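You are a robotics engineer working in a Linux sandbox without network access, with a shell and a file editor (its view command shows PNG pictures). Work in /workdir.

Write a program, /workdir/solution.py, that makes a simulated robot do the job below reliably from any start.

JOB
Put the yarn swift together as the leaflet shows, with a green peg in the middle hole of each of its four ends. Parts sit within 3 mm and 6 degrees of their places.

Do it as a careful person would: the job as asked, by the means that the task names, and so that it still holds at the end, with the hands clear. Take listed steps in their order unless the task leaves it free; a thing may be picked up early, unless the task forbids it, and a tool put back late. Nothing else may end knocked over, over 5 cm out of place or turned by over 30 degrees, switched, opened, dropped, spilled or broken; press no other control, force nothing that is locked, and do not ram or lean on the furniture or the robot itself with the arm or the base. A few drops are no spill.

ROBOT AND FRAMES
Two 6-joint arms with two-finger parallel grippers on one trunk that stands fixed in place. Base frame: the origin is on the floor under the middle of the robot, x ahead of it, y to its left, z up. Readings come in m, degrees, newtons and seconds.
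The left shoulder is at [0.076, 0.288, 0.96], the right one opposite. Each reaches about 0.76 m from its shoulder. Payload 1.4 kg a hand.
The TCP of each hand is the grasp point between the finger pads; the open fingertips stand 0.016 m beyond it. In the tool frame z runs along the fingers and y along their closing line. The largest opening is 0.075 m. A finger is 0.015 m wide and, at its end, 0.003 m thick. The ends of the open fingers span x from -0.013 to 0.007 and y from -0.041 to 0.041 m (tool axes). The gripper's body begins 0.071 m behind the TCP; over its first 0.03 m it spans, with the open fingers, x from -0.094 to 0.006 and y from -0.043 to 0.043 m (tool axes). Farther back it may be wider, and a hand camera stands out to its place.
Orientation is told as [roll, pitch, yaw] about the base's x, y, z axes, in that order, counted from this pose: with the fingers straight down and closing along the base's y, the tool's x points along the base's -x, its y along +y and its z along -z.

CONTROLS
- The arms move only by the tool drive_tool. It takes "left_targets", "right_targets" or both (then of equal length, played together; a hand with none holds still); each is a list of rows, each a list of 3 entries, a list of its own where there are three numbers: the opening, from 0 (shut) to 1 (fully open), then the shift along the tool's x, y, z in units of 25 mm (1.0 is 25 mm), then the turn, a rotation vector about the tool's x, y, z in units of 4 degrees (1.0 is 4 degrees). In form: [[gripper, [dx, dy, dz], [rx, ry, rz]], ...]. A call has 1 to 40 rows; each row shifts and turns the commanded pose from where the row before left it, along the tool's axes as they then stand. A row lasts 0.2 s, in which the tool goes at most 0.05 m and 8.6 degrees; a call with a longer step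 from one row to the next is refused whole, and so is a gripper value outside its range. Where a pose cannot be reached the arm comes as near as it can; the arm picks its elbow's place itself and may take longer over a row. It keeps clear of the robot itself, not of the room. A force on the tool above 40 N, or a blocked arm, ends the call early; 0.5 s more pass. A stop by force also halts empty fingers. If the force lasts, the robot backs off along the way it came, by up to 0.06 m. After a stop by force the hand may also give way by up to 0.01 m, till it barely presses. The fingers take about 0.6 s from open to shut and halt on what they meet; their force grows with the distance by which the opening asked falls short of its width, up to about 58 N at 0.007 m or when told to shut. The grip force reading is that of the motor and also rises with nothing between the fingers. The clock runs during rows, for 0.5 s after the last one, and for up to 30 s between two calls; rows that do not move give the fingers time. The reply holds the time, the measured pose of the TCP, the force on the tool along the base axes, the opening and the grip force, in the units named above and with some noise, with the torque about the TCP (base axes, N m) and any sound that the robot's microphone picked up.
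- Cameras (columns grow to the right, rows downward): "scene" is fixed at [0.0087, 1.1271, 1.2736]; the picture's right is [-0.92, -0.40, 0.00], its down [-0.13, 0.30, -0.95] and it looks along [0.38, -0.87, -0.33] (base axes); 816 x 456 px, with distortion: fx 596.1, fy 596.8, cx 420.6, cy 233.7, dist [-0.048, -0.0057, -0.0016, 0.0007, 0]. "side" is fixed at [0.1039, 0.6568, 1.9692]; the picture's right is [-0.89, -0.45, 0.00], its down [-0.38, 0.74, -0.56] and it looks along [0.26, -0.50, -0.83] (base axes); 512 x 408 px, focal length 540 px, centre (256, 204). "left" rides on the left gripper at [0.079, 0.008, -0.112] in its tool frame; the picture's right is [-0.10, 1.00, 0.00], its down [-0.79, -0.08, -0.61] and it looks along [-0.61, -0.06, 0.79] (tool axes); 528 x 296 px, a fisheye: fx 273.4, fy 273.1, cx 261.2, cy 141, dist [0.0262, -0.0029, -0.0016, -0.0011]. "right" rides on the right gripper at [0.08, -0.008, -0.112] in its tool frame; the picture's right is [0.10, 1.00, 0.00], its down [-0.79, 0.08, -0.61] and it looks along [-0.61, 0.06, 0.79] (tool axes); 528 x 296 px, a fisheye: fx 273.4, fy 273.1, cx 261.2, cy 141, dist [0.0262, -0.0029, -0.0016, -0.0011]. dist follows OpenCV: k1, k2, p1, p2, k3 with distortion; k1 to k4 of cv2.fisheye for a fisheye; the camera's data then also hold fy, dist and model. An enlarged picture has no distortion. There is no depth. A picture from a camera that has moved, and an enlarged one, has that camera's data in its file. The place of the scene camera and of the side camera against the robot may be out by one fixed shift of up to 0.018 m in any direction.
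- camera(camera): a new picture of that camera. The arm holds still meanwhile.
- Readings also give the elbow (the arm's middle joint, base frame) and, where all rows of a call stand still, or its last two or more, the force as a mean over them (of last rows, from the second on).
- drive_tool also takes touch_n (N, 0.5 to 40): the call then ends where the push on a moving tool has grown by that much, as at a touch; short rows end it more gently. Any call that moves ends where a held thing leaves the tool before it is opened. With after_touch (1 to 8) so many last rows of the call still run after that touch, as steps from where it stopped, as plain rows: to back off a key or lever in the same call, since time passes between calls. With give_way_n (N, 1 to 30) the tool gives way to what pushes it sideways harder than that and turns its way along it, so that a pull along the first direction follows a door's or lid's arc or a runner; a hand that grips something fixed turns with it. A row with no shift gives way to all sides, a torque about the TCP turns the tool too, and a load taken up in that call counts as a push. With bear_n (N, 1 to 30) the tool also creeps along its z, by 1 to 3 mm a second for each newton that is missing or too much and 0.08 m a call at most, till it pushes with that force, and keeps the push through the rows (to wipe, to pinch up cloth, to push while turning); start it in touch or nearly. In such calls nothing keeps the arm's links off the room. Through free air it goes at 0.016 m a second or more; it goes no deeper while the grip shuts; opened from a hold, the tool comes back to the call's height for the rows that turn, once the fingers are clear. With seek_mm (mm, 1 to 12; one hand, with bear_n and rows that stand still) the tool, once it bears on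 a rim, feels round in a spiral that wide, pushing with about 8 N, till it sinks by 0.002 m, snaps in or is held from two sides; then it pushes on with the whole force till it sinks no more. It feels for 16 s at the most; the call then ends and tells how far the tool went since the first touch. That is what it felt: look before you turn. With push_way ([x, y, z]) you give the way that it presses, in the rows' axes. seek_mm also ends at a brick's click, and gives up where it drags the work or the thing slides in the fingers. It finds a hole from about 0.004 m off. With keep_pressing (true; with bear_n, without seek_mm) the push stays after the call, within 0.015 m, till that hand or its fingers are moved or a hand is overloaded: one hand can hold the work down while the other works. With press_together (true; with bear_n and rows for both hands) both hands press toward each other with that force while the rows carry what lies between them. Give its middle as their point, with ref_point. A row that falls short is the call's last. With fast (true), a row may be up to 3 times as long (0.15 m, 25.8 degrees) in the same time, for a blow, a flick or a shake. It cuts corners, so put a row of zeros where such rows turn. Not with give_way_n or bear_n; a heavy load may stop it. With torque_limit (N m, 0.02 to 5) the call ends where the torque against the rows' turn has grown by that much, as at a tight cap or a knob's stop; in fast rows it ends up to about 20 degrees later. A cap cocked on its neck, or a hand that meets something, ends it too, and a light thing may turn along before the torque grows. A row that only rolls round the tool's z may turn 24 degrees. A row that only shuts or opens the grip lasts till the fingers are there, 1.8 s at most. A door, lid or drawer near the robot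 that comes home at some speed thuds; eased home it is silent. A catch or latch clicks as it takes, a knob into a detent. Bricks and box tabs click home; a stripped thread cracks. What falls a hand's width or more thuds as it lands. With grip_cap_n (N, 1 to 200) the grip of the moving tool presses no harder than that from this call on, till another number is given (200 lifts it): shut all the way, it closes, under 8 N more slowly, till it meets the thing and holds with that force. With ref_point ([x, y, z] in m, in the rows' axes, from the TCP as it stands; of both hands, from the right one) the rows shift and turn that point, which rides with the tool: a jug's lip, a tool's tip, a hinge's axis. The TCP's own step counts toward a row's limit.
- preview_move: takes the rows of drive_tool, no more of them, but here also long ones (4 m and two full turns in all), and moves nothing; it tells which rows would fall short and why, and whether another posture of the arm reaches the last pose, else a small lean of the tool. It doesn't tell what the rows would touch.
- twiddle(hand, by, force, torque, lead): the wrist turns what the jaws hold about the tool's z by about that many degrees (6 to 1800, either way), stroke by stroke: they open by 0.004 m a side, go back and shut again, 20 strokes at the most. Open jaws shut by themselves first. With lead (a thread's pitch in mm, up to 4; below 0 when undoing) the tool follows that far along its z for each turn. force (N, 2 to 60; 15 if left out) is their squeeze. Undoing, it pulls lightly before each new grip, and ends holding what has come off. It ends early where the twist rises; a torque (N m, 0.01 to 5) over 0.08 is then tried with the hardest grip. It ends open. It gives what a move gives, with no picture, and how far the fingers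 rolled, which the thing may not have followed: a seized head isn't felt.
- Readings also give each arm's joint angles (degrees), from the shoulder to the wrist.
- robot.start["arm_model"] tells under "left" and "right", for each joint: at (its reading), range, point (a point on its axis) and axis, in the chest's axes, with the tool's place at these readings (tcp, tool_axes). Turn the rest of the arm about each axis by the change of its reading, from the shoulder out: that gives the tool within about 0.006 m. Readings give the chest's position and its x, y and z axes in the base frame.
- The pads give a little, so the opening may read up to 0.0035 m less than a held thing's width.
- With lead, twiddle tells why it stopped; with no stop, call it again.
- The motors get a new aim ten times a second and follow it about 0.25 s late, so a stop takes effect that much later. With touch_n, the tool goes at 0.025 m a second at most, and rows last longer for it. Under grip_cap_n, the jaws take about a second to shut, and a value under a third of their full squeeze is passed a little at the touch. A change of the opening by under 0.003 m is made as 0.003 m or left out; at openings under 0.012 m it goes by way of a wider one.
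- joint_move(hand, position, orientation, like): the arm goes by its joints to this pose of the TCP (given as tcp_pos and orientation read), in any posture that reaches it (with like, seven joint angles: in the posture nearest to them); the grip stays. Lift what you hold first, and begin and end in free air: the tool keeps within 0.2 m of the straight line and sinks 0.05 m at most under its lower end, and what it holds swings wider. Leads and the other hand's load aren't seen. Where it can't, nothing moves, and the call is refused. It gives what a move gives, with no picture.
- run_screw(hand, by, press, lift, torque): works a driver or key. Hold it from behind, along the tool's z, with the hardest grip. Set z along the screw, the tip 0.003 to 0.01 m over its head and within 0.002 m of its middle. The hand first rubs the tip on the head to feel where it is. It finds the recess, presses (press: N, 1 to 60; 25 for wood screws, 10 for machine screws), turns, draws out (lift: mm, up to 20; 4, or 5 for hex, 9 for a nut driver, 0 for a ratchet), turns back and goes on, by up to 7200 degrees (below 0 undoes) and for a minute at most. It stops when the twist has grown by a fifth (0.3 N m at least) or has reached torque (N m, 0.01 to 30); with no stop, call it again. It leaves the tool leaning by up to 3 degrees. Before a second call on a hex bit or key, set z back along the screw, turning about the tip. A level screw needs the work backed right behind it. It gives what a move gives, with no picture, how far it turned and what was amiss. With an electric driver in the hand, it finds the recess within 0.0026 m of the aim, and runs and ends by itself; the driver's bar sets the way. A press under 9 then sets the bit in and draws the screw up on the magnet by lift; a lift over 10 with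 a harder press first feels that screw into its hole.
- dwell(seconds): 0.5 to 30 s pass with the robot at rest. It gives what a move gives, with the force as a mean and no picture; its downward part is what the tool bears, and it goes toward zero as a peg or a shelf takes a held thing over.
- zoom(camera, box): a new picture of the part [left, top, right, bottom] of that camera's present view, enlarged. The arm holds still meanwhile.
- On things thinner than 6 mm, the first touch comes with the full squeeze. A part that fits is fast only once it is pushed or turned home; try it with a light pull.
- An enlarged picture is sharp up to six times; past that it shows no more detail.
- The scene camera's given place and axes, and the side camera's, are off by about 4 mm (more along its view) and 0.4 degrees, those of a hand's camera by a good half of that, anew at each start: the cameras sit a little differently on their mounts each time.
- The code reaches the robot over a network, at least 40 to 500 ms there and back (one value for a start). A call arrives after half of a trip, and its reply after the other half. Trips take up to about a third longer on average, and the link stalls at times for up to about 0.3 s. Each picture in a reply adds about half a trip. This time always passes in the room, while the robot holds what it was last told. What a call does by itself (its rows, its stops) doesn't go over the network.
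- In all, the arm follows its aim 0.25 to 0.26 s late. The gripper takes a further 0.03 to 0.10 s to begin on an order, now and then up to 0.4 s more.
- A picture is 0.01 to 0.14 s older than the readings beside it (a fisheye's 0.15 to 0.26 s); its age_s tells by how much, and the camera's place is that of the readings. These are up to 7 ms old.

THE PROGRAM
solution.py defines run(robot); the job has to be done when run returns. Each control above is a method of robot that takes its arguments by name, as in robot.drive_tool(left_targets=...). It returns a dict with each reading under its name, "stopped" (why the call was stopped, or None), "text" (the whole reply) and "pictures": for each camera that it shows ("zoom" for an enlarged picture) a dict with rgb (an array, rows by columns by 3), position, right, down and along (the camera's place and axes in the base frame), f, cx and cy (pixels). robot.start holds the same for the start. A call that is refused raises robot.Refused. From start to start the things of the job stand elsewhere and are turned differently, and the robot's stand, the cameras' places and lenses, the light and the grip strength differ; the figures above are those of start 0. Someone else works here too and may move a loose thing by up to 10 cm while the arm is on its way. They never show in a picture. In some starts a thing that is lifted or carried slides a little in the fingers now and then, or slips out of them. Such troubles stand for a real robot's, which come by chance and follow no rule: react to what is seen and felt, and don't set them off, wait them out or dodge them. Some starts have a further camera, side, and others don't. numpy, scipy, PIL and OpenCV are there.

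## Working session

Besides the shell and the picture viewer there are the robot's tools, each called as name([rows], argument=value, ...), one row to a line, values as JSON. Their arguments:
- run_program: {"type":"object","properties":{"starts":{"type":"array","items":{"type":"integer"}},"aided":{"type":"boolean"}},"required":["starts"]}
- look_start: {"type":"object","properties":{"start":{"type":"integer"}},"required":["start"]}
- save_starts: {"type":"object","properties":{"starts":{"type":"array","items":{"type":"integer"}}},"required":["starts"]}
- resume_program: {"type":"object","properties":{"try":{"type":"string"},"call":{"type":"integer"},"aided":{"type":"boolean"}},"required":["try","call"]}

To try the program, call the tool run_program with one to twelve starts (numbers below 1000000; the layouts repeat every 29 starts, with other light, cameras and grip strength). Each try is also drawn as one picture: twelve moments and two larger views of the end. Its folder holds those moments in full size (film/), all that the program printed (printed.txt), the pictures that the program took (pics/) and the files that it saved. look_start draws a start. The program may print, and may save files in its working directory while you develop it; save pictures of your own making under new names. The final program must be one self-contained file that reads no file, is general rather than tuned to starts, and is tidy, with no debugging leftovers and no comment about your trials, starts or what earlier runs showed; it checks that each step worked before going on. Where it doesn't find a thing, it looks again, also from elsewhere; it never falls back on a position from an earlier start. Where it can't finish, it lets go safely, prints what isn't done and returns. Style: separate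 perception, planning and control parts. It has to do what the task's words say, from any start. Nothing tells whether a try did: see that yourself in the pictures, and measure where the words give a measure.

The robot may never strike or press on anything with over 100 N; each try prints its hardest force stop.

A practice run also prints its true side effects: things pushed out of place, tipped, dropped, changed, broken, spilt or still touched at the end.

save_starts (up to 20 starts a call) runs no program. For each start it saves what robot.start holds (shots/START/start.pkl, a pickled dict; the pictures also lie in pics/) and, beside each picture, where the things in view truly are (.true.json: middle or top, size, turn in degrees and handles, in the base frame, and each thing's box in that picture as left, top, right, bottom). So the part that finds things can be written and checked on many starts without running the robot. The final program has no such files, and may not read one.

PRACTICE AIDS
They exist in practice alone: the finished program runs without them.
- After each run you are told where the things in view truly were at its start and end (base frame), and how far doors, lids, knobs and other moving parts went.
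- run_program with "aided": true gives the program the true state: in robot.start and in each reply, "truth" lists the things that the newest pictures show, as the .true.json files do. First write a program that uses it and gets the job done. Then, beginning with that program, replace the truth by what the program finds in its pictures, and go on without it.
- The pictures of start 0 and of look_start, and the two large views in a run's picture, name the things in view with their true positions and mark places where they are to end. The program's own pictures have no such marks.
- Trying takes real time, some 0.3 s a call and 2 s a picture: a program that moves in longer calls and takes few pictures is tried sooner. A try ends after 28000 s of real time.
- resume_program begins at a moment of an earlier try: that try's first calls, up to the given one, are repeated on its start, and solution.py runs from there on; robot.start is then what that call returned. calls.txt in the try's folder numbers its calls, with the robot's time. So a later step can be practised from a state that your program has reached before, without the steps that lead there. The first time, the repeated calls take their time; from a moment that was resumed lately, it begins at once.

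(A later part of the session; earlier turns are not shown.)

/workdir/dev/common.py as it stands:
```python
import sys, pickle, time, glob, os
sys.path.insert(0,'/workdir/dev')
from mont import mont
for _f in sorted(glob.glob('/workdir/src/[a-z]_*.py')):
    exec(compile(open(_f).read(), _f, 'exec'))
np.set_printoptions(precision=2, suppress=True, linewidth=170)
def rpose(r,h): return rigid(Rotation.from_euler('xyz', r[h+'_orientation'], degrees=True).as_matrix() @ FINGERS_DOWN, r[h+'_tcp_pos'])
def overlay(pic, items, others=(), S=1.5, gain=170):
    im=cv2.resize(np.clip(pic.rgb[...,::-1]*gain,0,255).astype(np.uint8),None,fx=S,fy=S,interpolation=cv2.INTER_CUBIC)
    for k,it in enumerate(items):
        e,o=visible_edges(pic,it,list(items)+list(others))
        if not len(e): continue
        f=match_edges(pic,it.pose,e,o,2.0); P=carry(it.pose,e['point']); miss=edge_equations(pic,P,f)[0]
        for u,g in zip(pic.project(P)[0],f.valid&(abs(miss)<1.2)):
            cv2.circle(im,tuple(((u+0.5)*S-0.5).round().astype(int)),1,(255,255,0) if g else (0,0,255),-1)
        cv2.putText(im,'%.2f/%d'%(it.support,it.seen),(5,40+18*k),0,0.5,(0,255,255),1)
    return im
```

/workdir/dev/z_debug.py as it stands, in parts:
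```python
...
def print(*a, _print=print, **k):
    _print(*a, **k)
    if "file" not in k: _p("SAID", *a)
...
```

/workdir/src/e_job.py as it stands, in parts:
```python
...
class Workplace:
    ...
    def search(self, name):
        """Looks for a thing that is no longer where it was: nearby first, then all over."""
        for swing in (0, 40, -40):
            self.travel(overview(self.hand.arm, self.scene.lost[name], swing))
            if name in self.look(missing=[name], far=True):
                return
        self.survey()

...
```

View /workdir/dev/m1.png

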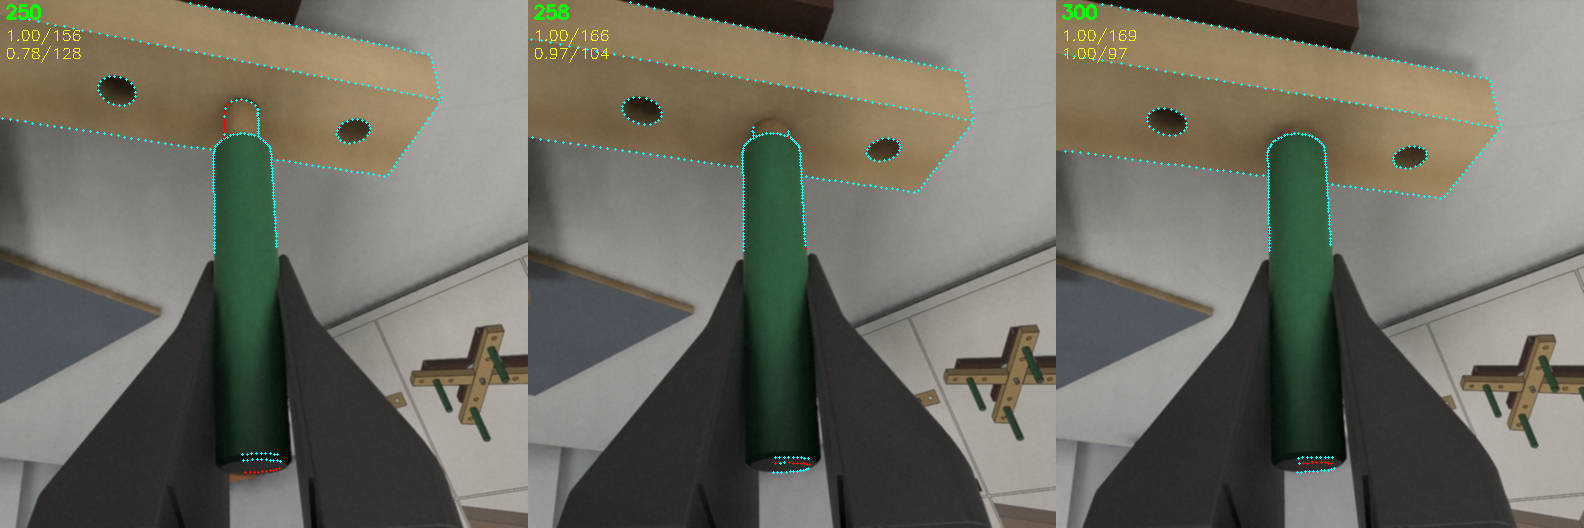

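```bash
cd /workdir/dev; python3 relook.py s60 362 364 366 376 410 412
```

```text
362 ['base', 'fourth peg', 'lower arm', 'upper arm'] 5 0.81/138 | 0.81/138 | 0.24/140 | 0.81/138 0.00/2 1.00/200 1.00/181 0.95/48 0.00/0 | 0.81/138 0.99/200 1.00/181 0.95/50
364 ['base', 'fourth peg', 'lower arm', 'upper arm'] 5 0.81/135 | 0.81/135 | 0.28/130 | 0.81/135 0.00/0 0.99/197 1.00/178 0.95/46 0.00/0 | 0.81/135 0.99/197 1.00/178 0.95/46
366 ['base', 'fourth peg', 'lower arm', 'upper arm'] 4 0.87/135 | 0.90/135 | 0.92/135 0.00/5 0.99/195 0.99/179 0.95/47 0.00/0 | 0.92/135 0.99/195 0.99/179 0.95/47
376 ['base', 'fourth peg', 'lower arm', 'upper arm'] 5 0.81/135 | 0.80/135 | 0.28/131 | 0.82/138 0.00/0 0.99/201 0.99/181 0.97/44 0.00/0 | 0.82/138 0.99/201 0.99/181 0.97/44
410 ['base', 'fourth peg', 'lower arm', 'upper arm'] 5 0.84/135 | 0.85/134 | 0.28/130 | 0.85/134 0.00/1 0.99/196 0.99/179 0.95/47 0.00/0 | 0.85/134 0.99/196 0.99/179 0.95/47
412 ['base', 'fourth peg', 'lower arm', 'upper arm'] 3 1.00/134 | 1.00/135 0.00/0 1.00/196 0.99/175 0.95/47 0.00/0 | 1.00/135 1.00/196 0.99/175 0.95/47
```

View /workdir/dev/m1.png

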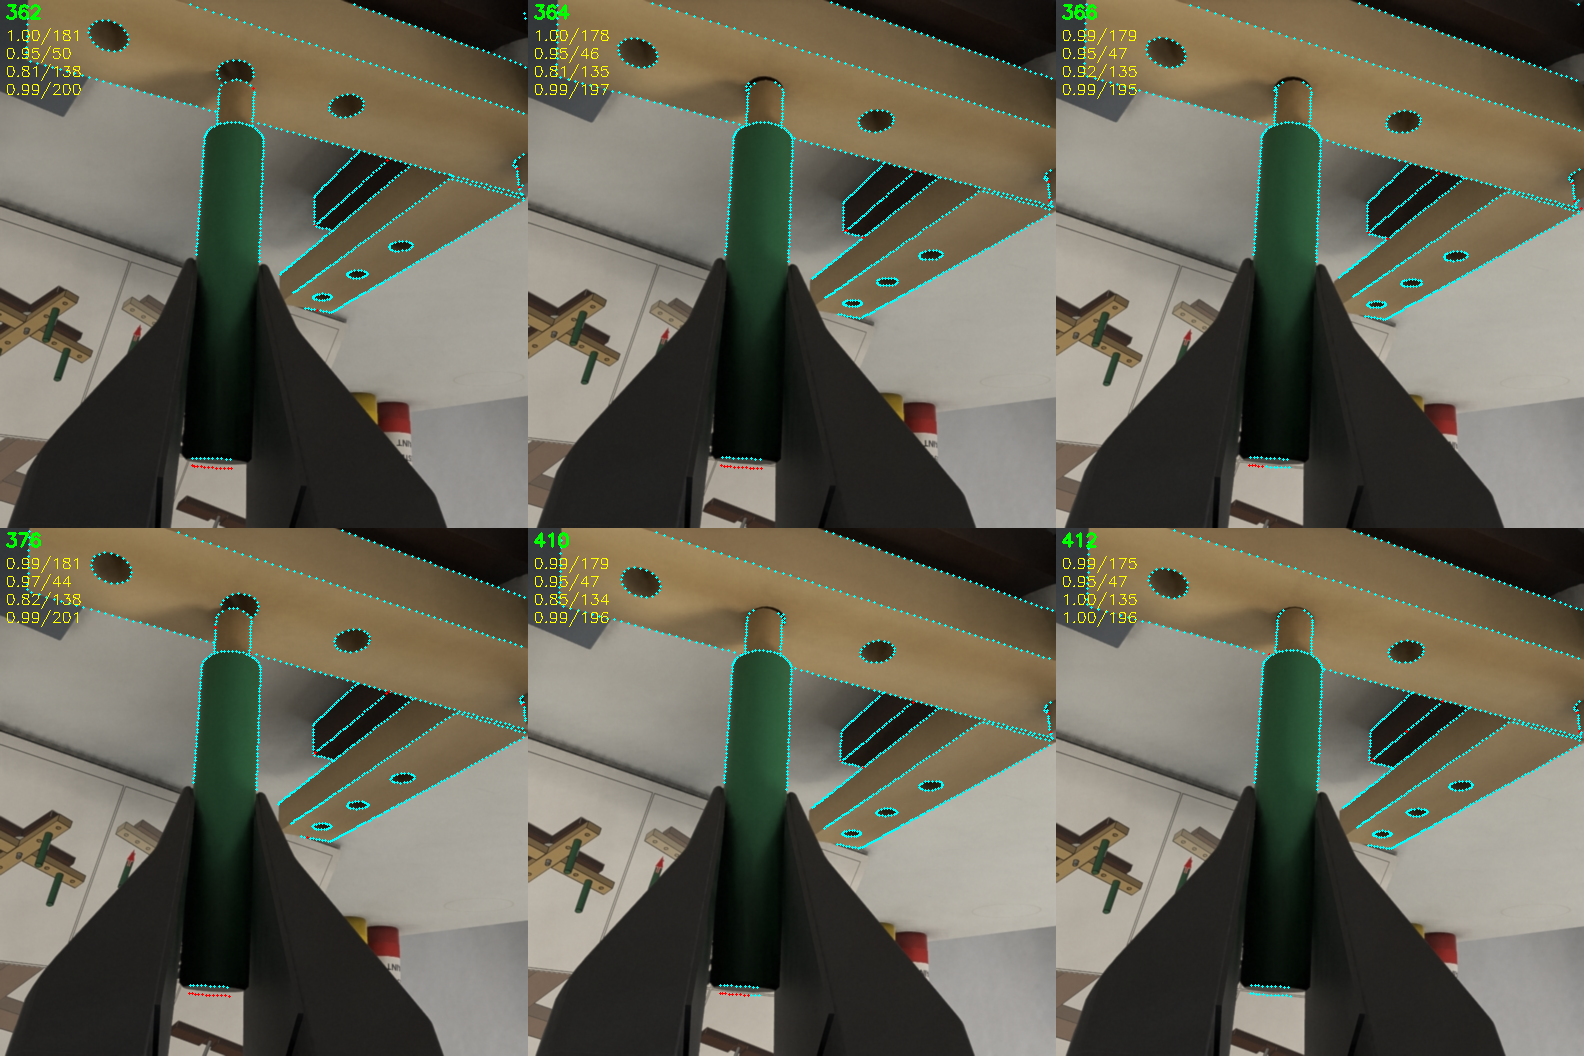

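```bash
cd /workdir/dev; cat t60.py; python3 t60.py 60 right 346 412 | head -50; cd ..; awk '/STEP second peg #268/,/END/' runs/045_start64/trace.txt | grep -v -E "^ +(jaw)" | cut -c1-140 | sed -n 10,90p
```

```text
from relook import *
R=Run(folder_of(sys.argv[1])); side=sys.argv[2]
for n in range(int(sys.argv[3]),int(sys.argv[4])):
    name,kw,r=R.calls[n-1]
    if name=='zoom' and n in R.looks:
        b,L=R.builder(n); h=b.hands[side]; arm=h.arm
        print(n,'   true joints',np.round(joints_of(side,h.pose)[0],1),'slack %.0f/%.0f'%(1000*joints_of(side,h.pose)[1],1000*joints_of(side,h.read)[1]),'margin %.0f'%arm.margin(h.pose),'err',np.round(arm.errors[:6],1),np.round(arm.errors[9:],1))
    elif name=='drive_tool':
        print(n,len(kw.get(side+'_targets',[])),np.round(r[side+'_joint angles'],1),np.round(np.array(r[side+'_tcp_pos'])*1000,1),r[side+'_orientation'],r[side+'_force'])
346 29 [25.3 57.   0.  30.4 64.8 88.3 -4.1] [562.9 -60.6 941.8] [-0.5, -27.9, 29.9] [2.7, 0.7, 0.6]
347 14 [25.5 52.9  0.  54.7 43.9 88.5 -4. ] [563.6 -58.2 870.8] [-0.7, -28.6, 30.0] [-3.9, -2.6, -0.6]
348    true joints [26.5 45.5 67.2 32.3  1.1  1.8] slack 55/32 margin 32 err [ 0.2  0.7 -0.1 -7.2  0.2 -1.5] [-26.6  -6.1   8.3   0.7  -0.3   1.3  -0.1   0.    0. ]
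349 4 [25.2 56.8  0.  51.5 41.8 88.1 -3.8] [578.3 -52.6 855. ] [-0.2, -30.0, 29.6] [-5.7, -3.2, -1.9]
350    true joints [26.3 48.7 67.1 28.7  1.6  2. ] slack 55/28 margin 27 err [ 0.2  1.  -0.4 -7.1  0.2 -1.4] [-27.3  -6.5   8.5  -3.8  -2.4  -5.6  -0.7   0.7   0.2]
351 4 [24.9 54.4  0.  56.5 39.8 87.8 -4.4] [570.3 -59.7 850.8] [-0.3, -29.3, 30.0] [0.3, 0.2, -1.3]
352    true joints [25.8 46.1 71.4 27.   2.2  2.5] slack 64/36 margin 35 err [ 0.2  0.9 -0.3 -7.1  0.2 -1.4] [-27.3  -6.6   8.2  -3.7  -2.2  -0.4  -0.    0.3   0.2]
353 3 [25.1 54.6  0.  56.6 40.1 88.  -4.1] [567.9 -59.  848.6] [-0.3, -28.8, 29.8] [-0.7, 0.0, 0.4]
354    true joints [26.1 45.9 71.9 26.9  1.8  2.2] slack 65/36 margin 35 err [ 0.2  0.9 -0.3 -7.1  0.2 -1.4] [-27.3  -6.6   8.2  -3.7  -2.4   0.9   0.    0.    0.2]
355 3 [25.1 54.4  0.  57.3 39.5 87.8 -4. ] [567.2 -58.5 847.2] [0.0, -28.9, 29.7] [0.0, 1.0, -0.5]
356    true joints [26.1 45.9 72.4 26.4  2.   2.1] slack 66/37 margin 36 err [ 0.2  0.9 -0.3 -7.1  0.2 -1.4] [-27.3  -6.6   8.2  -3.3  -2.7   1.   -0.1  -0.1   0.1]
357 3 [25.1 53.8  0.  58.7 38.2 87.9 -4. ] [567.1 -58.7 846.6] [-0.1, -29.4, 29.7] [-0.8, 0.0, -0.6]
358    true joints [26.1 45.5 73.4 25.3  1.9  2.1] slack 68/39 margin 39 err [ 0.2  0.9 -0.3 -7.1  0.2 -1.4] [-27.3  -6.6   8.2  -3.   -2.7   1.   -0.1  -0.1   0.1]
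359 3 [25.1 53.6  0.  59.  37.6 87.6 -3.9] [568.5 -57.4 847.9] [0.1, -29.9, 29.6] [0.7, 0.5, -0.2]
360    true joints [26.1 45.4 73.3 24.9  2.   2. ] slack 68/39 margin 39 err [ 0.2  0.9 -0.3 -7.1  0.2 -1.4] [-27.3  -6.6   8.2  -2.8  -2.7   1.1  -0.1  -0.1   0.1]
361 3 [25.1 54.2  0.  57.8 38.7 87.9 -3.5] [568.6 -58.2 847.2] [0.1, -29.4, 29.1] [-0.1, 0.1, 0.1]
362    true joints [26.  45.9 72.5 25.8  1.7  1.6] slack 66/38 margin 37 err [ 0.2  0.9 -0.3 -7.1  0.2 -1.4] [-27.3  -6.6   8.2  -2.8  -2.6   1.2  -0.2  -0.1   0.1]
363 3 [25.  53.9  0.  59.5 36.8 87.8 -4. ] [568.7 -58.7 842.4] [0.0, -29.8, 29.6] [0.8, 0.0, 3.2]
364    true joints [26.  45.8 73.8 24.1  1.9  2.1] slack 69/41 margin 40 err [ 0.2  0.9 -0.3 -7.1  0.2 -1.4] [-27.3  -6.6   8.2  -2.7  -2.4   1.2  -0.2  -0.1   0.1]
365 3 [24.7 54.7  0.  58.1 37.9 86.9 -4.7] [570.  -59.1 842.3] [0.4, -29.5, 30.1] [-6.7, -2.2, 0.8]
366    true joints [25.7 46.4 72.7 25.   2.7  2.8] slack 67/38 margin 38 err [ 0.2  0.9 -0.3 -7.1  0.2 -1.4] [-27.3  -6.6   8.2  -2.5  -2.2   1.4  -0.1  -0.1   0.1]
367 4 [24.8 54.3  0.  57.3 39.4 87.  -4.7] [568.5 -59.4 848.5] [0.4, -29.2, 30.2] [0.1, 0.1, -0.7]
368    true joints [25.8 45.9 72.  26.4  2.7  2.9] slack 65/37 margin 36 err [ 0.2  0.9 -0.3 -7.1  0.2 -1.4] [-27.3  -6.6   8.2  -2.6  -2.1   1.4  -0.2  -0.1   0.1]
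369 3 [24.8 54.2  0.  57.2 39.  87.2 -4.4] [570.4 -58.3 850.3] [0.3, -29.7, 29.9] [0.3, -0.3, -0.1]
370    true joints [25.8 46.  71.7 26.2  2.4  2.5] slack 65/36 margin 36 err [ 0.2  0.9 -0.3 -7.1  0.2 -1.4] [-27.3  -6.6   8.2  -2.4  -2.2   1.2  -0.2  -0.1   0.1]
371 3 [24.8 54.2  0.  58.5 37.7 86.9 -4.8] [569.8 -58.4 845.6] [0.3, -29.8, 30.3] [0.2, 0.6, 0.2]
372    true joints [25.8 46.1 72.6 25.1  2.6  2.9] slack 67/39 margin 38 err [ 0.2  0.9 -0.3 -7.1  0.2 -1.4] [-27.3  -6.6   8.2  -2.2  -2.3   1.2  -0.2  -0.1   0.1]
373 3 [24.8 54.3  0.  57.8 38.2 87.  -4.7] [570.3 -58.1 846.6] [0.3, -29.8, 30.3] [-2.1, -0.8, 0.2]
374    true joints [25.8 46.2 72.1 25.5  2.6  2.9] slack 65/38 margin 37 err [ 0.2  0.9 -0.3 -7.1  0.2 -1.4] [-27.3  -6.6   8.2  -1.9  -2.2   1.4  -0.2  -0.1   0.1]
375 3 [24.9 54.4  0.  58.7 36.7 87.3 -4.8] [572.2 -57.5 842.9] [-0.1, -30.3, 30.4] [1.1, 0.0, 1.7]
376    true joints [25.9 46.4 72.7 24.1  2.3  2.9] slack 67/39 margin 39 err [ 0.2  0.9 -0.3 -7.1  0.2 -1.4] [-27.3  -6.6   8.2  -1.9  -2.2   1.3  -0.2  -0.1   0.1]
377 4 [24.9 54.1  0.  57.1 38.7 87.3 -4.7] [572.1 -57.2 852. ] [-0.1, -30.2, 30.4] [-0.4, 0.2, 0.4]
378    true joints [25.9 46.  71.2 26.1  2.3  2.9] slack 64/36 margin 36 err [ 0.2  0.9 -0.3 -7.1  0.2 -1.4] [-27.3  -6.6   8.2  -1.6  -2.2   1.5  -0.2  -0.1   0. ]
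379 3 [24.8 54.4  0.  57.5 38.4 87.4 -4.4] [571.1 -58.8 847.3] [0.1, -29.8, 29.9] [2.2, 0.9, -0.1]
380    true joints [25.8 46.3 71.7 25.7  2.2  2.6] slack 65/37 margin 37 err [ 0.2  0.9 -0.3 -7.1  0.2 -1.4] [-27.3  -6.6   8.2  -1.6  -2.3   1.2  -0.2  -0.1   0.1]
381 3 [24.8 54.3  0.  58.8 36.6 87.3 -4.8] [572.6 -58.5 842.9] [-0.1, -30.4, 30.4] [3.4, 2.4, 2.3]
382    true joints [25.8 46.5 72.8 24.   2.3  3. ] slack 67/39 margin 39 err [ 0.2  0.9 -0.3 -7.1  0.2 -1.4] [-27.3  -6.6   8.2  -1.6  -2.1   1.   -0.2  -0.1   0.1]
383 4 [25.1 54.   0.  57.4 38.2 87.3 -4.9] [572.  -55.8 852.3] [-0.2, -30.5, 30.7] [0.4, 0.7, 0.0]
384    true joints [26.  46.  71.3 25.8  2.2  3. ] slack 64/37 margin 37 err [ 0.2  0.9 -0.3 -7.1  0.2 -1.4] [-27.3  -6.6   8.2  -1.3  -2.1   1.2  -0.2  -0.1   0. ]
385 3 [24.8 53.9  0.  58.8 37.8 86.9 -4.7] [568.5 -59.1 846. ] [0.5, -29.7, 30.2] [-7.1, -2.9, -1.0]
386    true joints [25.7 46.1 72.4 25.4  2.8  2.9] slack 66/39 margin 39 err [ 0.2  0.9 -0.3 -7.1  0.2 -1.4] [-27.3  -6.6   8.2  -1.1  -2.2   1.   -0.2  -0.    0. ]
387 3 [24.8 54.1  0.  58.6 37.6 87.  -4.5] [569.9 -59.1 845. ] [0.4, -29.8, 29.9] [-0.6, -1.0, 0.1]
388    true joints [25.7 46.3 72.3 25.2  2.6  2.6] slack 66/39 margin 38 err [ 0.2  0.9 -0.3 -7.1  0.2 -1.4] [-27.3  -6.6   8.2  -1.2  -1.9   1.4  -0.2  -0.1   0.1]
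389 3 [24.9 54.3  0.  57.6 38.5 87.4 -4.6] [570.7 -58.7 848. ] [0.0, -29.8, 30.2] [-1.2, -1.3, -0.3]
390    true joints [25.8 46.3 71.6 25.9  2.3  2.8] slack 64/37 margin 37 err [ 0.2  0.9 -0.3 -7.1  0.2 -1.4] [-27.3  -6.6   8.2  -1.2  -1.8   1.3  -0.2  -0.1   0.1]
391 3 [24.9 54.3  0.  58.7 36.9 87.2 -5. ] [571.3 -57.5 843.2] [0.0, -30.2, 30.7] [4.9, 1.9, 1.3]
392    true joints [25.8 46.6 72.4 24.5  2.5  3.2] slack 66/39 margin 39 err [ 0.2  0.9 -0.3 -7.1  0.2 -1.4] [-27.3  -6.6   8.3  -1.   -2.    1.2  -0.2  -0.1   0. ]
393 3 [24.9 54.4  0.  58.6 37.  86.9 -4.8] [571.  -57.  843.3] [0.3, -30.2, 30.5] [2.4, 0.8, 0.5]
394    true joints [25.8 46.6 72.3 24.5  2.7  3. ] slack 66/39 margin 39 err [ 0.2  0.9 -0.3 -7.1  0.2 -1.4] [-27.3  -6.6   8.3  -0.7  -2.1   1.2  -0.2  -0.1   0. ]
395 4 [24.8 54.   0.  56.8 39.4 87.  -4.8] [570.9 -57.7 853.9] [0.3, -30.0, 30.4] [-0.2, 0.4, -0.8]
  #282 l p397 p499 ba89 ft99 lo99 up99 W[1 2]
     nudge err[-0.1 -2.1 0.8] lag[0.4 -2.5 1.8] F[1 0 1] w39.5
  #284 l p399 p499 ba94 ft99 lo99 up98 W[0 2]
     nudge err[0.4 -0.9 0.7] lag[1.4 -1.2 1.6] F[0 -0 0] w39.5
  #286 l p499 ba99 ft98 lo96 up99 W[1 3]
     nudge err[0.6 0.4 1.7] lag[-0.3 1.3 -1.4] F[1 0 0] w14.6
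  #290 r p284 p394 ba96 ft99 lo99 up97 W[1 2] h41.8 m[2.0 1.7] l0.4 t0.0 above42.2
     nudge err[-1.0 0.8 -1.0] lag[-0.9 1.3 -3.2] F[0 0 1] w14.6
  #292 r p281 lo99 W[1 -1] h22.0 m[0.6 3.3] l1.1 t0.0 above22.3
     nudge err[-0.1 1.0 -1.0] lag[-0.1 0.8 -2.3] F[0 1 -0] w14.6
  #294 r p283 lo99 W[2 -0] h19.9 m[0.4 0.0] l0.9 t0.0 above20.4
   > dive [0.0 0.0]
     nudge err[1.3 1.3 4.4] lag[-0.1 0.3 -1.2] F[1 1 -1] w14.6
  #296 r p282 lo99 W[2 -1] h18.0 m[1.7 -1.2] l0.4 t0.0 above18.1
     nudge err[-0.5 -0.5 -3.0] lag[-0.1 0.3 -1.2] F[0 0 -0] w14.6
  #298 r p283 lo99 W[2 0] h24.1 m[-0.2 -1.2] l0.2 t0.0 above24.2
     nudge err[0.9 0.3 1.0] lag[0.5 1.1 1.4] F[0 0 0] w14.6
  #300 r p283 lo99 W[1 0] h22.2 m[0.8 -1.7] l0.2 t0.0 above22.2
     nudge err[0.3 -0.7 0.6] lag[-0.4 1.0 1.0] F[-1 -0 0] w14.6
  #302 r p283 lo99 W[1 1] h22.0 m[-1.9 -1.5] l0.7 t0.0 above22.2
     nudge err[-1.1 0.5 -1.4] lag[-0.6 1.9 0.1] F[-0 -1 0] w14.6
  #304 r p283 lo99 W[1 1] h20.0 m[-0.4 1.3] l0.4 t0.0 above20.3
     nudge err[-0.1 -0.0 -0.9] lag[0.4 1.5 0.4] F[1 -0 -1] w14.6
  #306 r p283 lo99 W[2 -0] h20.6 m[0.5 2.1] l0.1 t0.0 above20.8
     nudge err[1.2 1.4 3.0] lag[0.5 1.8 1.2] F[-1 -0 0] w14.6
  #308 r p283 lo99 W[2 -0] h24.6 m[1.6 -0.1] l0.2 t0.0 above24.7
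     nudge err[0.3 0.1 -0.5] lag[-0.3 0.6 -1.8] F[1 1 -0] w14.6
  #310 r p282 lo99 W[1 -0] h20.5 m[0.1 -0.2] l0.1 t0.0 above20.7
   > dive [-0.2 -0.1]
     nudge err[0.1 0.4 3.3] lag[-0.7 0.7 -1.0] F[1 -0 1] w14.6
  #312 r p281 lo99 W[2 -0] h16.7 m[-0.8 -0.3] l0.1 t0.0 above16.5
     nudge err[-0.6 0.4 4.9] lag[-0.7 0.7 -1.0] F[-3 -1 2] w14.6
  #314 r p281 lo99 W[1 1] h16.7 m[-0.9 -0.3] l0.2 t0.0 above16.6
     nudge err[-0.2 -0.1 -0.9] lag[-0.7 0.7 -1.0] F[1 -0 -1] w14.6
  #316 r p283 lo99 W[1 1] h24.8 m[-1.5 -0.1] l0.0 t0.0 above24.8
     nudge err[0.5 0.3 3.8] lag[-0.9 1.0 -0.2] F[-0 -1 1] w14.6
  #318 r p283 lo99 W[0 1] h25.5 m[1.5 -1.1] l0.5 t0.0 above25.5
     nudge err[-0.8 0.7 -2.5] lag[-1.2 1.0 -3.8] F[-3 -2 0] w14.6
  #320 r p281 lo99 W[1 1] h19.3 m[0.2 2.2] l0.5 t0.0 above19.3
     nudge err[0.3 -0.2 -1.5] lag[-0.3 0.8 -1.9] F[0 2 -0] w14.6
  #322 r p283 lo99 W[2 0] h19.7 m[1.1 1.0] l0.1 t0.0 above19.8
   > dive [0.0 0.8]
     nudge err[1.0 0.4 4.0] lag[-0.8 1.3 -0.2] F[-4 -2 1] w14.6
  #324 r p281 lo99 W[1 -1] h17.7 m[2.8 -0.2] l0.7 t0.0 above17.5
     nudge err[-0.9 0.6 0.1] lag[-0.8 1.3 -0.2] F[1 0 -1] w14.6
  #326 r p283 lo99 W[1 0] h26.4 m[1.6 0.0] l0.5 t0.0 above26.4
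     nudge err[0.9 1.4 3.8] lag[-0.1 1.2 -0.3] F[0 -0 -0] w14.6
  #328 r p283 lo99 W[0 0] h25.1 m[2.2 -1.5] l0.3 t0.0 above25.1
     nudge err[-2.2 0.4 -4.2] lag[-1.2 0.3 -3.6] F[-5 -4 0] w14.6
  #330 r p283 lo99 W[2 -0] h17.8 m[-0.8 2.7] l0.4 t0.0 above17.8
     nudge err[-0.4 0.4 -0.7] lag[-0.1 1.4 -0.3] F[0 1 -1] w14.6
  #332 r p283 lo99 W[2 -1] h20.5 m[0.3 1.4] l0.4 t0.0 above20.7
     nudge err[0.3 0.5 -0.1] lag[0.2 1.5 0.4] F[0 -0 0] w14.6
  #334 r p283 lo99 W[2 -0] h21.5 m[0.9 0.0] l0.2 t0.0 above21.6
   > dive [0.0 0.6]
     nudge err[0.8 2.2 4.0] lag[-0.0 1.3 0.1] F[-3 -2 1] w14.6
  #336 r p281 lo99 W[1 0] h17.7 m[2.5 -2.8] l0.8 t0.0 above17.6
     nudge err[0.9 1.3 1.1] lag[-0.0 1.3 0.1] F[0 -1 -1] w14.6
  #338 r p283 lo99 W[1 0] h27.5 m[3.1 -3.9] l1.2 t0.0 above27.6
     nudge err[0.5 0.3 2.4] lag[-0.9 0.7 -0.8] F[1 0 0] w14.6
  #340 r p283 lo99 W[1 -0] h23.5 m[1.4 0.3] l0.2 t0.0 above23.6
     nudge err[-0.4 0.4 -0.5] lag[-1.5 0.9 -2.6] F[-2 -2 -0] w14.6
  #342 r p283 lo99 W[1 -1] h21.2 m[-0.0 1.3] l0.5 t0.0 above21.3
     nudge err[-0.3 0.3 -1.0] lag[-0.8 1.1 -2.5] F[2 1 1] w14.6
  #344 r p283 lo99 W[2 -1] h20.4 m[-0.1 0.6] l0.3 t0.0 above20.6
   > dive [0.0 0.4]
     nudge err[1.4 1.9 4.2] lag[-0.6 1.3 -1.8] F[-0 -0 1] w14.6
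  #346 r p283 lo99 W[1 -1] h17.7 m[3.1 -0.9] l0.8 t0.0 above17.7
     nudge err[-0.3 1.8 1.1] lag[-0.6 1.3 -1.8] F[1 1 0] w14.6
  #348 r p283 lo99 W[1 0] h27.4 m[3.5 -1.2] l0.9 t0.0 above27.4
     nudge err[0.5 -0.1 -0.3] lag[-0.5 -0.0 -2.6] F[-1 -0 0] w14.6
  #350 r p283 lo99 W[1 0] h21.2 m[0.4 -1.2] l0.4 t0.0 above21.2
     nudge err[-0.3 -0.3 -0.8] lag[-1.0 0.5 -2.0] F[-3 -2 -0] w14.6
  #352 r p283 lo99 W[2 -1] h20.7 m[-0.7 1.8] l0.6 t0.0 above20.8
     nudge err[-0.4 0.1 -1.3] lag[-0.5 1.2 -1.6] F[1 0 -1] w14.6
  #354 r p283 lo99 W[2 -1] h20.0 m[0.2 1.0] l0.1 t0.0 above20.1
   > dive [0.0 0.3]
     nudge err[1.9 0.7 4.1] lag[-0.2 1.4 -0.2] F[-3 -2 1] w14.6
  #356 r p280 lo99 W[2 -0] h17.7 m[2.2 -2.3] l0.6 t0.0 above17.6
     nudge err[-0.3 0.8 -0.9] lag[-0.2 1.4 -0.2] F[1 0 -1] w14.6
  #358 r p283 lo99 W[1 0] h25.6 m[1.4 -2.1] l0.3 t0.0 above25.6Exception ignored on flushing sys.stdout:
BrokenPipeError: [Errno 32] Broken pipe
```

```bash
cd /workdir; sed -n 1,200p src/a_geometry.py
```

```text
"""Builds the yarn swift: base, cross foot, bearing disc, two arms, four pegs.

Every part is located by fitting its edge model to a hand camera's picture. The part in
the hand and the place where it belongs are measured in the same picture, so the arm's own
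errors drop out. Lengths are in metres, angles in degrees unless a name says otherwise.
"""
import copy
import functools
import itertools
from dataclasses import dataclass, field, replace

import cv2
import numpy as np
from scipy.linalg import block_diag
from scipy.spatial.distance import cdist
from scipy.spatial.transform import Rotation

# ======================================================================================
# Geometry
# ======================================================================================

UP = np.array([0.0, 0.0, 1.0])
FINGERS_DOWN = np.diag([-1.0, 1.0, -1.0])


def rigid(rotation=np.eye(3), position=(0.0, 0.0, 0.0)):
    pose = np.eye(4)
    pose[:3, :3], pose[:3, 3] = rotation, position
    return pose


def inverse(pose):
    return np.linalg.inv(pose)


def carry(pose, points):
    """The points, given in the pose's frame, in the frame that the pose is given in."""
    return np.asarray(points, float) @ pose[:3, :3].T + pose[:3, 3]


def shift(x=0.0, y=0.0, z=0.0):
    return rigid(position=(x, y, z))


def turn(axis, degrees):
    vector = np.zeros(3)
    vector["xyz".index(axis)] = np.radians(degrees)
    return rigid(cv2.Rodrigues(vector)[0])


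def twist(vector):
    """The pose made of a shift (first three entries) and a rotation vector in radians."""
    return rigid(cv2.Rodrigues(np.asarray(vector[3:], float))[0], vector[:3])


def untwist(pose):
    return np.r_[pose[:3, 3], Rotation.from_matrix(pose[:3, :3]).as_rotvec()]


def swayed(pivot, vector):
    """The motion that shifts the pivot and turns about it, along the room's axes."""
    return shift(*pivot) @ twist(vector) @ shift(*-pivot)


def sway_between(first, second):
    return np.r_[second[:3, 3] - first[:3, 3], untwist(second @ inverse(first))[3:]]


def level(x, y, z, yaw=0.0):
    return shift(x, y, z) @ turn("z", yaw)


def raised(pose, height):
    return shift(z=height) @ pose


def pointing(tilt):
    """A tool frame whose fingers lean from straight down toward +x by tilt."""
    return turn("y", -tilt) @ rigid(FINGERS_DOWN)


def yaw_of(pose):
    return np.degrees(np.arctan2(pose[1, 0], pose[0, 0]))


def lean_of(pose):
    """The angle between the pose's z axis and the vertical, either way up."""
    return np.degrees(np.arccos(min(1.0, abs(pose[2, 2]))))


def wrap(angle, period=360.0):
    return (angle + period / 2) % period - period / 2


def unit(vectors):
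    vectors = np.asarray(vectors, float)
    return vectors / (np.linalg.norm(vectors, axis=-1, keepdims=True) + 1e-12)


def apart(first, second):
    """Distance and angle between two poses."""
    step = untwist(inverse(first) @ second)
    return np.linalg.norm(step[:3]), np.degrees(np.linalg.norm(step[3:]))


def spread(xy, z, lean, yaw):
    """Standard deviations of a pose, from millimetres and degrees."""
    return np.r_[np.r_[np.ones(2) * xy, z] / 1000, np.radians(np.r_[np.ones(2) * lean, yaw])]


# ======================================================================================
# The robot
# ======================================================================================

ARM_ROOT = {"left": np.array([0.06, 0.3, 0.96]), "right": np.array([0.06, -0.3, 0.96])}
SHOULDER_OUT, UPPER_ARM, FOREARM, WRIST_DROP = 0.02, 0.264, (0.245, 0.06), 0.074
TCP_FROM_WRIST = np.array([-0.044, 0.0, -0.1662])
CAMERA_PLACE = np.array([0.079, 0.0, -0.112])   # in the tool frame
JOINT_RANGE = np.array([[-140, 140], [-48, 118], [16, 175], [-88, 88], [-88, 88], [-118, 118]])
JOINT_STIFFNESS = np.array([160, 160, 160, 30, 30, 30])     # newton metres a radian
JOINT_PLAY = np.array([0.08, 0.33, 0.13, 0.1, 0.12, 0.06])  # by which friction makes a joint trail its aim
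FULL_OPENING = 0.075


def links(side, joints):
    """The poses of forearm, wrist and tool at these joint angles: swing, shoulder, elbow, pitch, roll, twist."""
    swing, shoulder, elbow, pitch, roll, spin = joints
    forearm = (level(*ARM_ROOT[side], swing) @ shift(SHOULDER_OUT) @ turn("y", shoulder)
               @ shift(z=UPPER_ARM) @ turn("y", elbow - 90))
    wrist = forearm @ shift(FOREARM[0], 0, FOREARM[1]) @ turn("y", pitch - 90) @ shift(z=-WRIST_DROP)
    return forearm, wrist, wrist @ turn("x", roll) @ turn("z", spin) @ rigid(FINGERS_DOWN, TCP_FROM_WRIST)


def forward(side, joints):
    return links(side, joints)[-1]


def joints_of(side, poses):
    """Joint angles for one or many tool poses, and how far each is from a stretched arm."""
    hand = poses[..., :3, :3] @ FINGERS_DOWN
    wrist = poses[..., :3, 3] - hand @ TCP_FROM_WRIST - ARM_ROOT[side]
    swing = np.arctan2(wrist[..., 1], wrist[..., 0])
    c, s = np.cos(swing), np.sin(swing)
    outward = c[..., None] * hand[..., 0, :] + s[..., None] * hand[..., 1, :]
    across = c[..., None] * hand[..., 1, :] - s[..., None] * hand[..., 0, :]
    slope = np.arctan2(outward[..., 2], hand[..., 2, 2])
    roll = np.arcsin(np.clip(-across[..., 2], -1, 1))
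    spin = np.arctan2(across[..., 0], across[..., 1])
    out = np.hypot(wrist[..., 0], wrist[..., 1]) - SHOULDER_OUT + WRIST_DROP * np.sin(slope)
    up = wrist[..., 2] + WRIST_DROP * np.cos(slope)
    span, forearm = np.hypot(out, up), np.hypot(*FOREARM)
    bend = np.arccos(np.clip((span**2 - UPPER_ARM**2 - forearm**2) / (2 * UPPER_ARM * forearm), -1, 1))
    shoulder = np.arctan2(out, up) - np.arctan2(forearm * np.sin(bend), UPPER_ARM + forearm * np.cos(bend))
    elbow = bend + np.arctan2(FOREARM[1], FOREARM[0])
    joints = np.stack([swing, shoulder, elbow, np.pi + slope - shoulder - elbow, roll, spin], axis=-1)
    return np.degrees(joints), UPPER_ARM + forearm - span


# Balls that enclose the forearm, the wrist and the hand, in their frames: x, y, z and radius in millimetres.
ARM_BALLS = [[(0, 0, 60, 88), (90, 0, 65, 50), (165, 0, 68, 42), (250, 0, 60, 52)],
             [(0, 0, 14, 40), (73, 0, 9, 42)],
             [(-44, 0, -140, 40), (-70, 40, -85, 35), (-70, -40, -85, 35), (-5, 0, -15, 45), (75, 0, -115, 25)]]


def arm_balls(side, poses):
    """Centres and radii of balls that enclose an arm with its tool at each of these poses."""
    return np.concatenate([np.c_[carry(link, balls[:, :3]), balls[:, 3]]
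                           for joints in joints_of(side, poses)[0]
                           for link, balls in zip(links(side, joints), (np.array(part) / 1000 for part in ARM_BALLS))])


def balls_gap(first, second):
    return (cdist(first[:, :3], second[:, :3]) - first[:, 3:] - second[:, 3]).min()


class ArmModel:
    """An arm's kinematics and its errors (degrees and millimetres), as far as its camera has revealed them.

    Joint offsets and shifts of tool and base last; a small sway of the tool comes and goes with the posture.
    """
    OFFSETS, TOOL, BASE, SWAY = slice(0, 6), slice(6, 9), slice(9, 12), slice(12, 18)

    def __init__(self, side):
        self.side, self.errors = side, np.zeros(18)

    def _parts(self, errors):
        sway = twist(errors[self.SWAY] * spread(1, 1, 1, 1))
        return errors[self.OFFSETS], shift(*errors[self.TOOL] / 1000), sway[:3, :3], sway[:3, 3] + errors[self.BASE] / 1000

    def true_pose(self, read, change=0.0):
        offsets, tool, rotation, displacement = self._parts(self.errors + change)
        pose = forward(self.side, joints_of(self.side, read)[0] + offsets) @ tool
        return rigid(rotation @ pose[:3, :3], pose[:3, 3] + displacement)

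    def read_joints(self, poses):
        offsets, tool, rotation, displacement = self._parts(self.errors)
        poses = np.array(poses)
        poses[..., :3, :3], poses[..., :3, 3] = rotation.T @ poses[..., :3, :3], poses[..., :3, 3] - displacement
        joints, slack = joints_of(self.side, poses @ inverse(tool))
        return joints - offsets, slack
```

```bash
cd /workdir; sed -n 200,440p src/a_geometry.py | grep -n -i -E "peg|tenon|bevel" ; cat > dev/t66.py <<'EOF'
import glob,re,sys,numpy as np
# plug_in statistics: iterations until the tenon is in, until release
for run in sys.argv[1:]:
  for f in sorted(glob.glob(f'/workdir/runs/{run}_start*/trace.txt')):
    on=False; out=[]
    for l in open(f):
        if l.startswith('TAKE'): m=re.search(r'(left|right) tilt (\d+)',l); g=m[1][0].upper()+m[2]; held=False
        if '> steady' in l: held=True
        if '> plug_in' in l: on=True; hs=[]; pr=0; continue
        if on and 'press' in l: pr+=1
        if on and ('> let_go' in l or 'SAID' in l):
            on=False; hs=np.array(hs); k=np.argmax(hs<14) if (hs<14).any() else -1
            out.append(f"{g}{'h' if held else ''}:{k}+{len(hs)-k}{'P'*pr}")
        m=on and re.search(r' h(\S+) m\[',l)
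        if m: hs.append(float(m[1]))
    print(f.split('/')[-2],*out)
EOF
python3 dev/t66.py 041 045
```

```text
61:BAR_WIDTH, BAR_HEIGHT, NOTCH_WIDTH, NOTCH_BEVEL = 0.034, 0.018, 0.0346, 0.0015
64:PIN_RADIUS, PIN_TOP, PIN_BEVEL = 0.005, 0.051, 0.002
65:DISC_RADIUS, DISC_HEIGHT, DISC_BEVEL = 0.024, 0.012, 0.001
66:PEG_RADIUS, PEG_LENGTH, TENON_RADIUS, TENON_LENGTH = 0.0079, 0.085, 0.0048, 0.017
160:    w, h, n, b = BAR_WIDTH / 2, BAR_HEIGHT / 2, NOTCH_WIDTH / 2, NOTCH_BEVEL
176:        cylinders = [(PIN_RADIUS, 0.0, PIN_TOP - PIN_BEVEL, STEEL)]
177:        edges += [round_edge((0, 0, PIN_TOP - PIN_BEVEL), PIN_RADIUS, (1, 1), (1, 0), STEEL),
178:                  round_edge((0, 0, PIN_TOP), PIN_RADIUS - PIN_BEVEL, (0, 1), (1, 1), STEEL)]
190:    h, b, edges = DISC_HEIGHT / 2, DISC_BEVEL, []
198:def peg_shape(tenon):
199:    """A peg along z; the origin is the middle of its shoulder, with the tenon below."""
200:    b, tip, top = 0.001, 0.0015, SHADED if tenon else GREEN     # a peg in the hand has its top in the shade
201:    edges = [round_edge((0, 0, PEG_LENGTH), PEG_RADIUS - b, (0, 1), (1, 1), top),
202:             round_edge((0, 0, PEG_LENGTH - b), PEG_RADIUS, (1, 1), (1, 0), top),
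203:             round_edge((0, 0, 0), PEG_RADIUS, (0, -1), (1, 0), GREEN)]
204:    cylinders = [(PEG_RADIUS, 0.0, PEG_LENGTH - b, GREEN)]
205:    if tenon:
206:        edges += [round_edge((0, 0, tip - TENON_LENGTH), TENON_RADIUS, (1, -1), (1, 0), WOOD),
207:                  round_edge((0, 0, -TENON_LENGTH), TENON_RADIUS - tip, (0, -1), (1, -1), WOOD)]
208:        cylinders.append((TENON_RADIUS, tip - TENON_LENGTH, 0.0, WOOD))
226:PEG, SEATED_PEG = peg_shape(tenon=True), peg_shape(tenon=False)
227:LYING = turn("y", 90)   # lays a peg on its side, with its top toward +x
228:SOCKET = Shape(SLATE, SEATED_PEG.edges, cylinders=[(0.01, BOARD_SIZE[2] - SOCKET_TOP, 0.0, SLATE)])
229:HAND = Shape(SLATE, SEATED_PEG.edges, [np.array(box) for box in (
231:PEGS_SWEEP = Shape(GREEN, SEATED_PEG.edges, cylinders=[(HOLE_OFFSETS[1] + PEG_RADIUS, 0.0, PEG_LENGTH, GREEN)])
041_start14 L35:8+5 R42:15+5
041_start29 R28:6+5 R20:6+5
041_start30 R20:6+5 R28:7+7
041_start31 L28:6+6 L42:12+4
041_start32 R20:5+6 L42:10+4
041_start34 R20:5+6 R28:7+5
041_start35 R28:6+6 L28:16+12 R20h:12+6
041_start38 R28:8+5 R42:11+5
041_start39 R20:11+4 R10:7+4
041_start40 R35:6+5 R42:22+5
041_start41 R42:11+5 R35:11+6
041_start42 R35:6+5 R20:7+5
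045_start32 R20:10+5 L42h:6+5
045_start35 R28:4+5 R28h:13+5 L42h:-1+1 L42h:-1+1
045_start58 R20:4+6 R35h:4+4
045_start59 R20:4+5 R28h:7+5
045_start60 R28:10+6 L28h:9+5
045_start61 R20:6+5 L42h:15+4
045_start62 R35:7+5 R35h:11+5
045_start63 R20:13+4 R28h:6+5
045_start64 R20:6+4 L28h:4+5
045_start65 R20:6+3 L35h:11+14PPPPP
045_start66 R20:5+5 R28h:4+5
045_start67 R28:7+5 R42h:8+5
```

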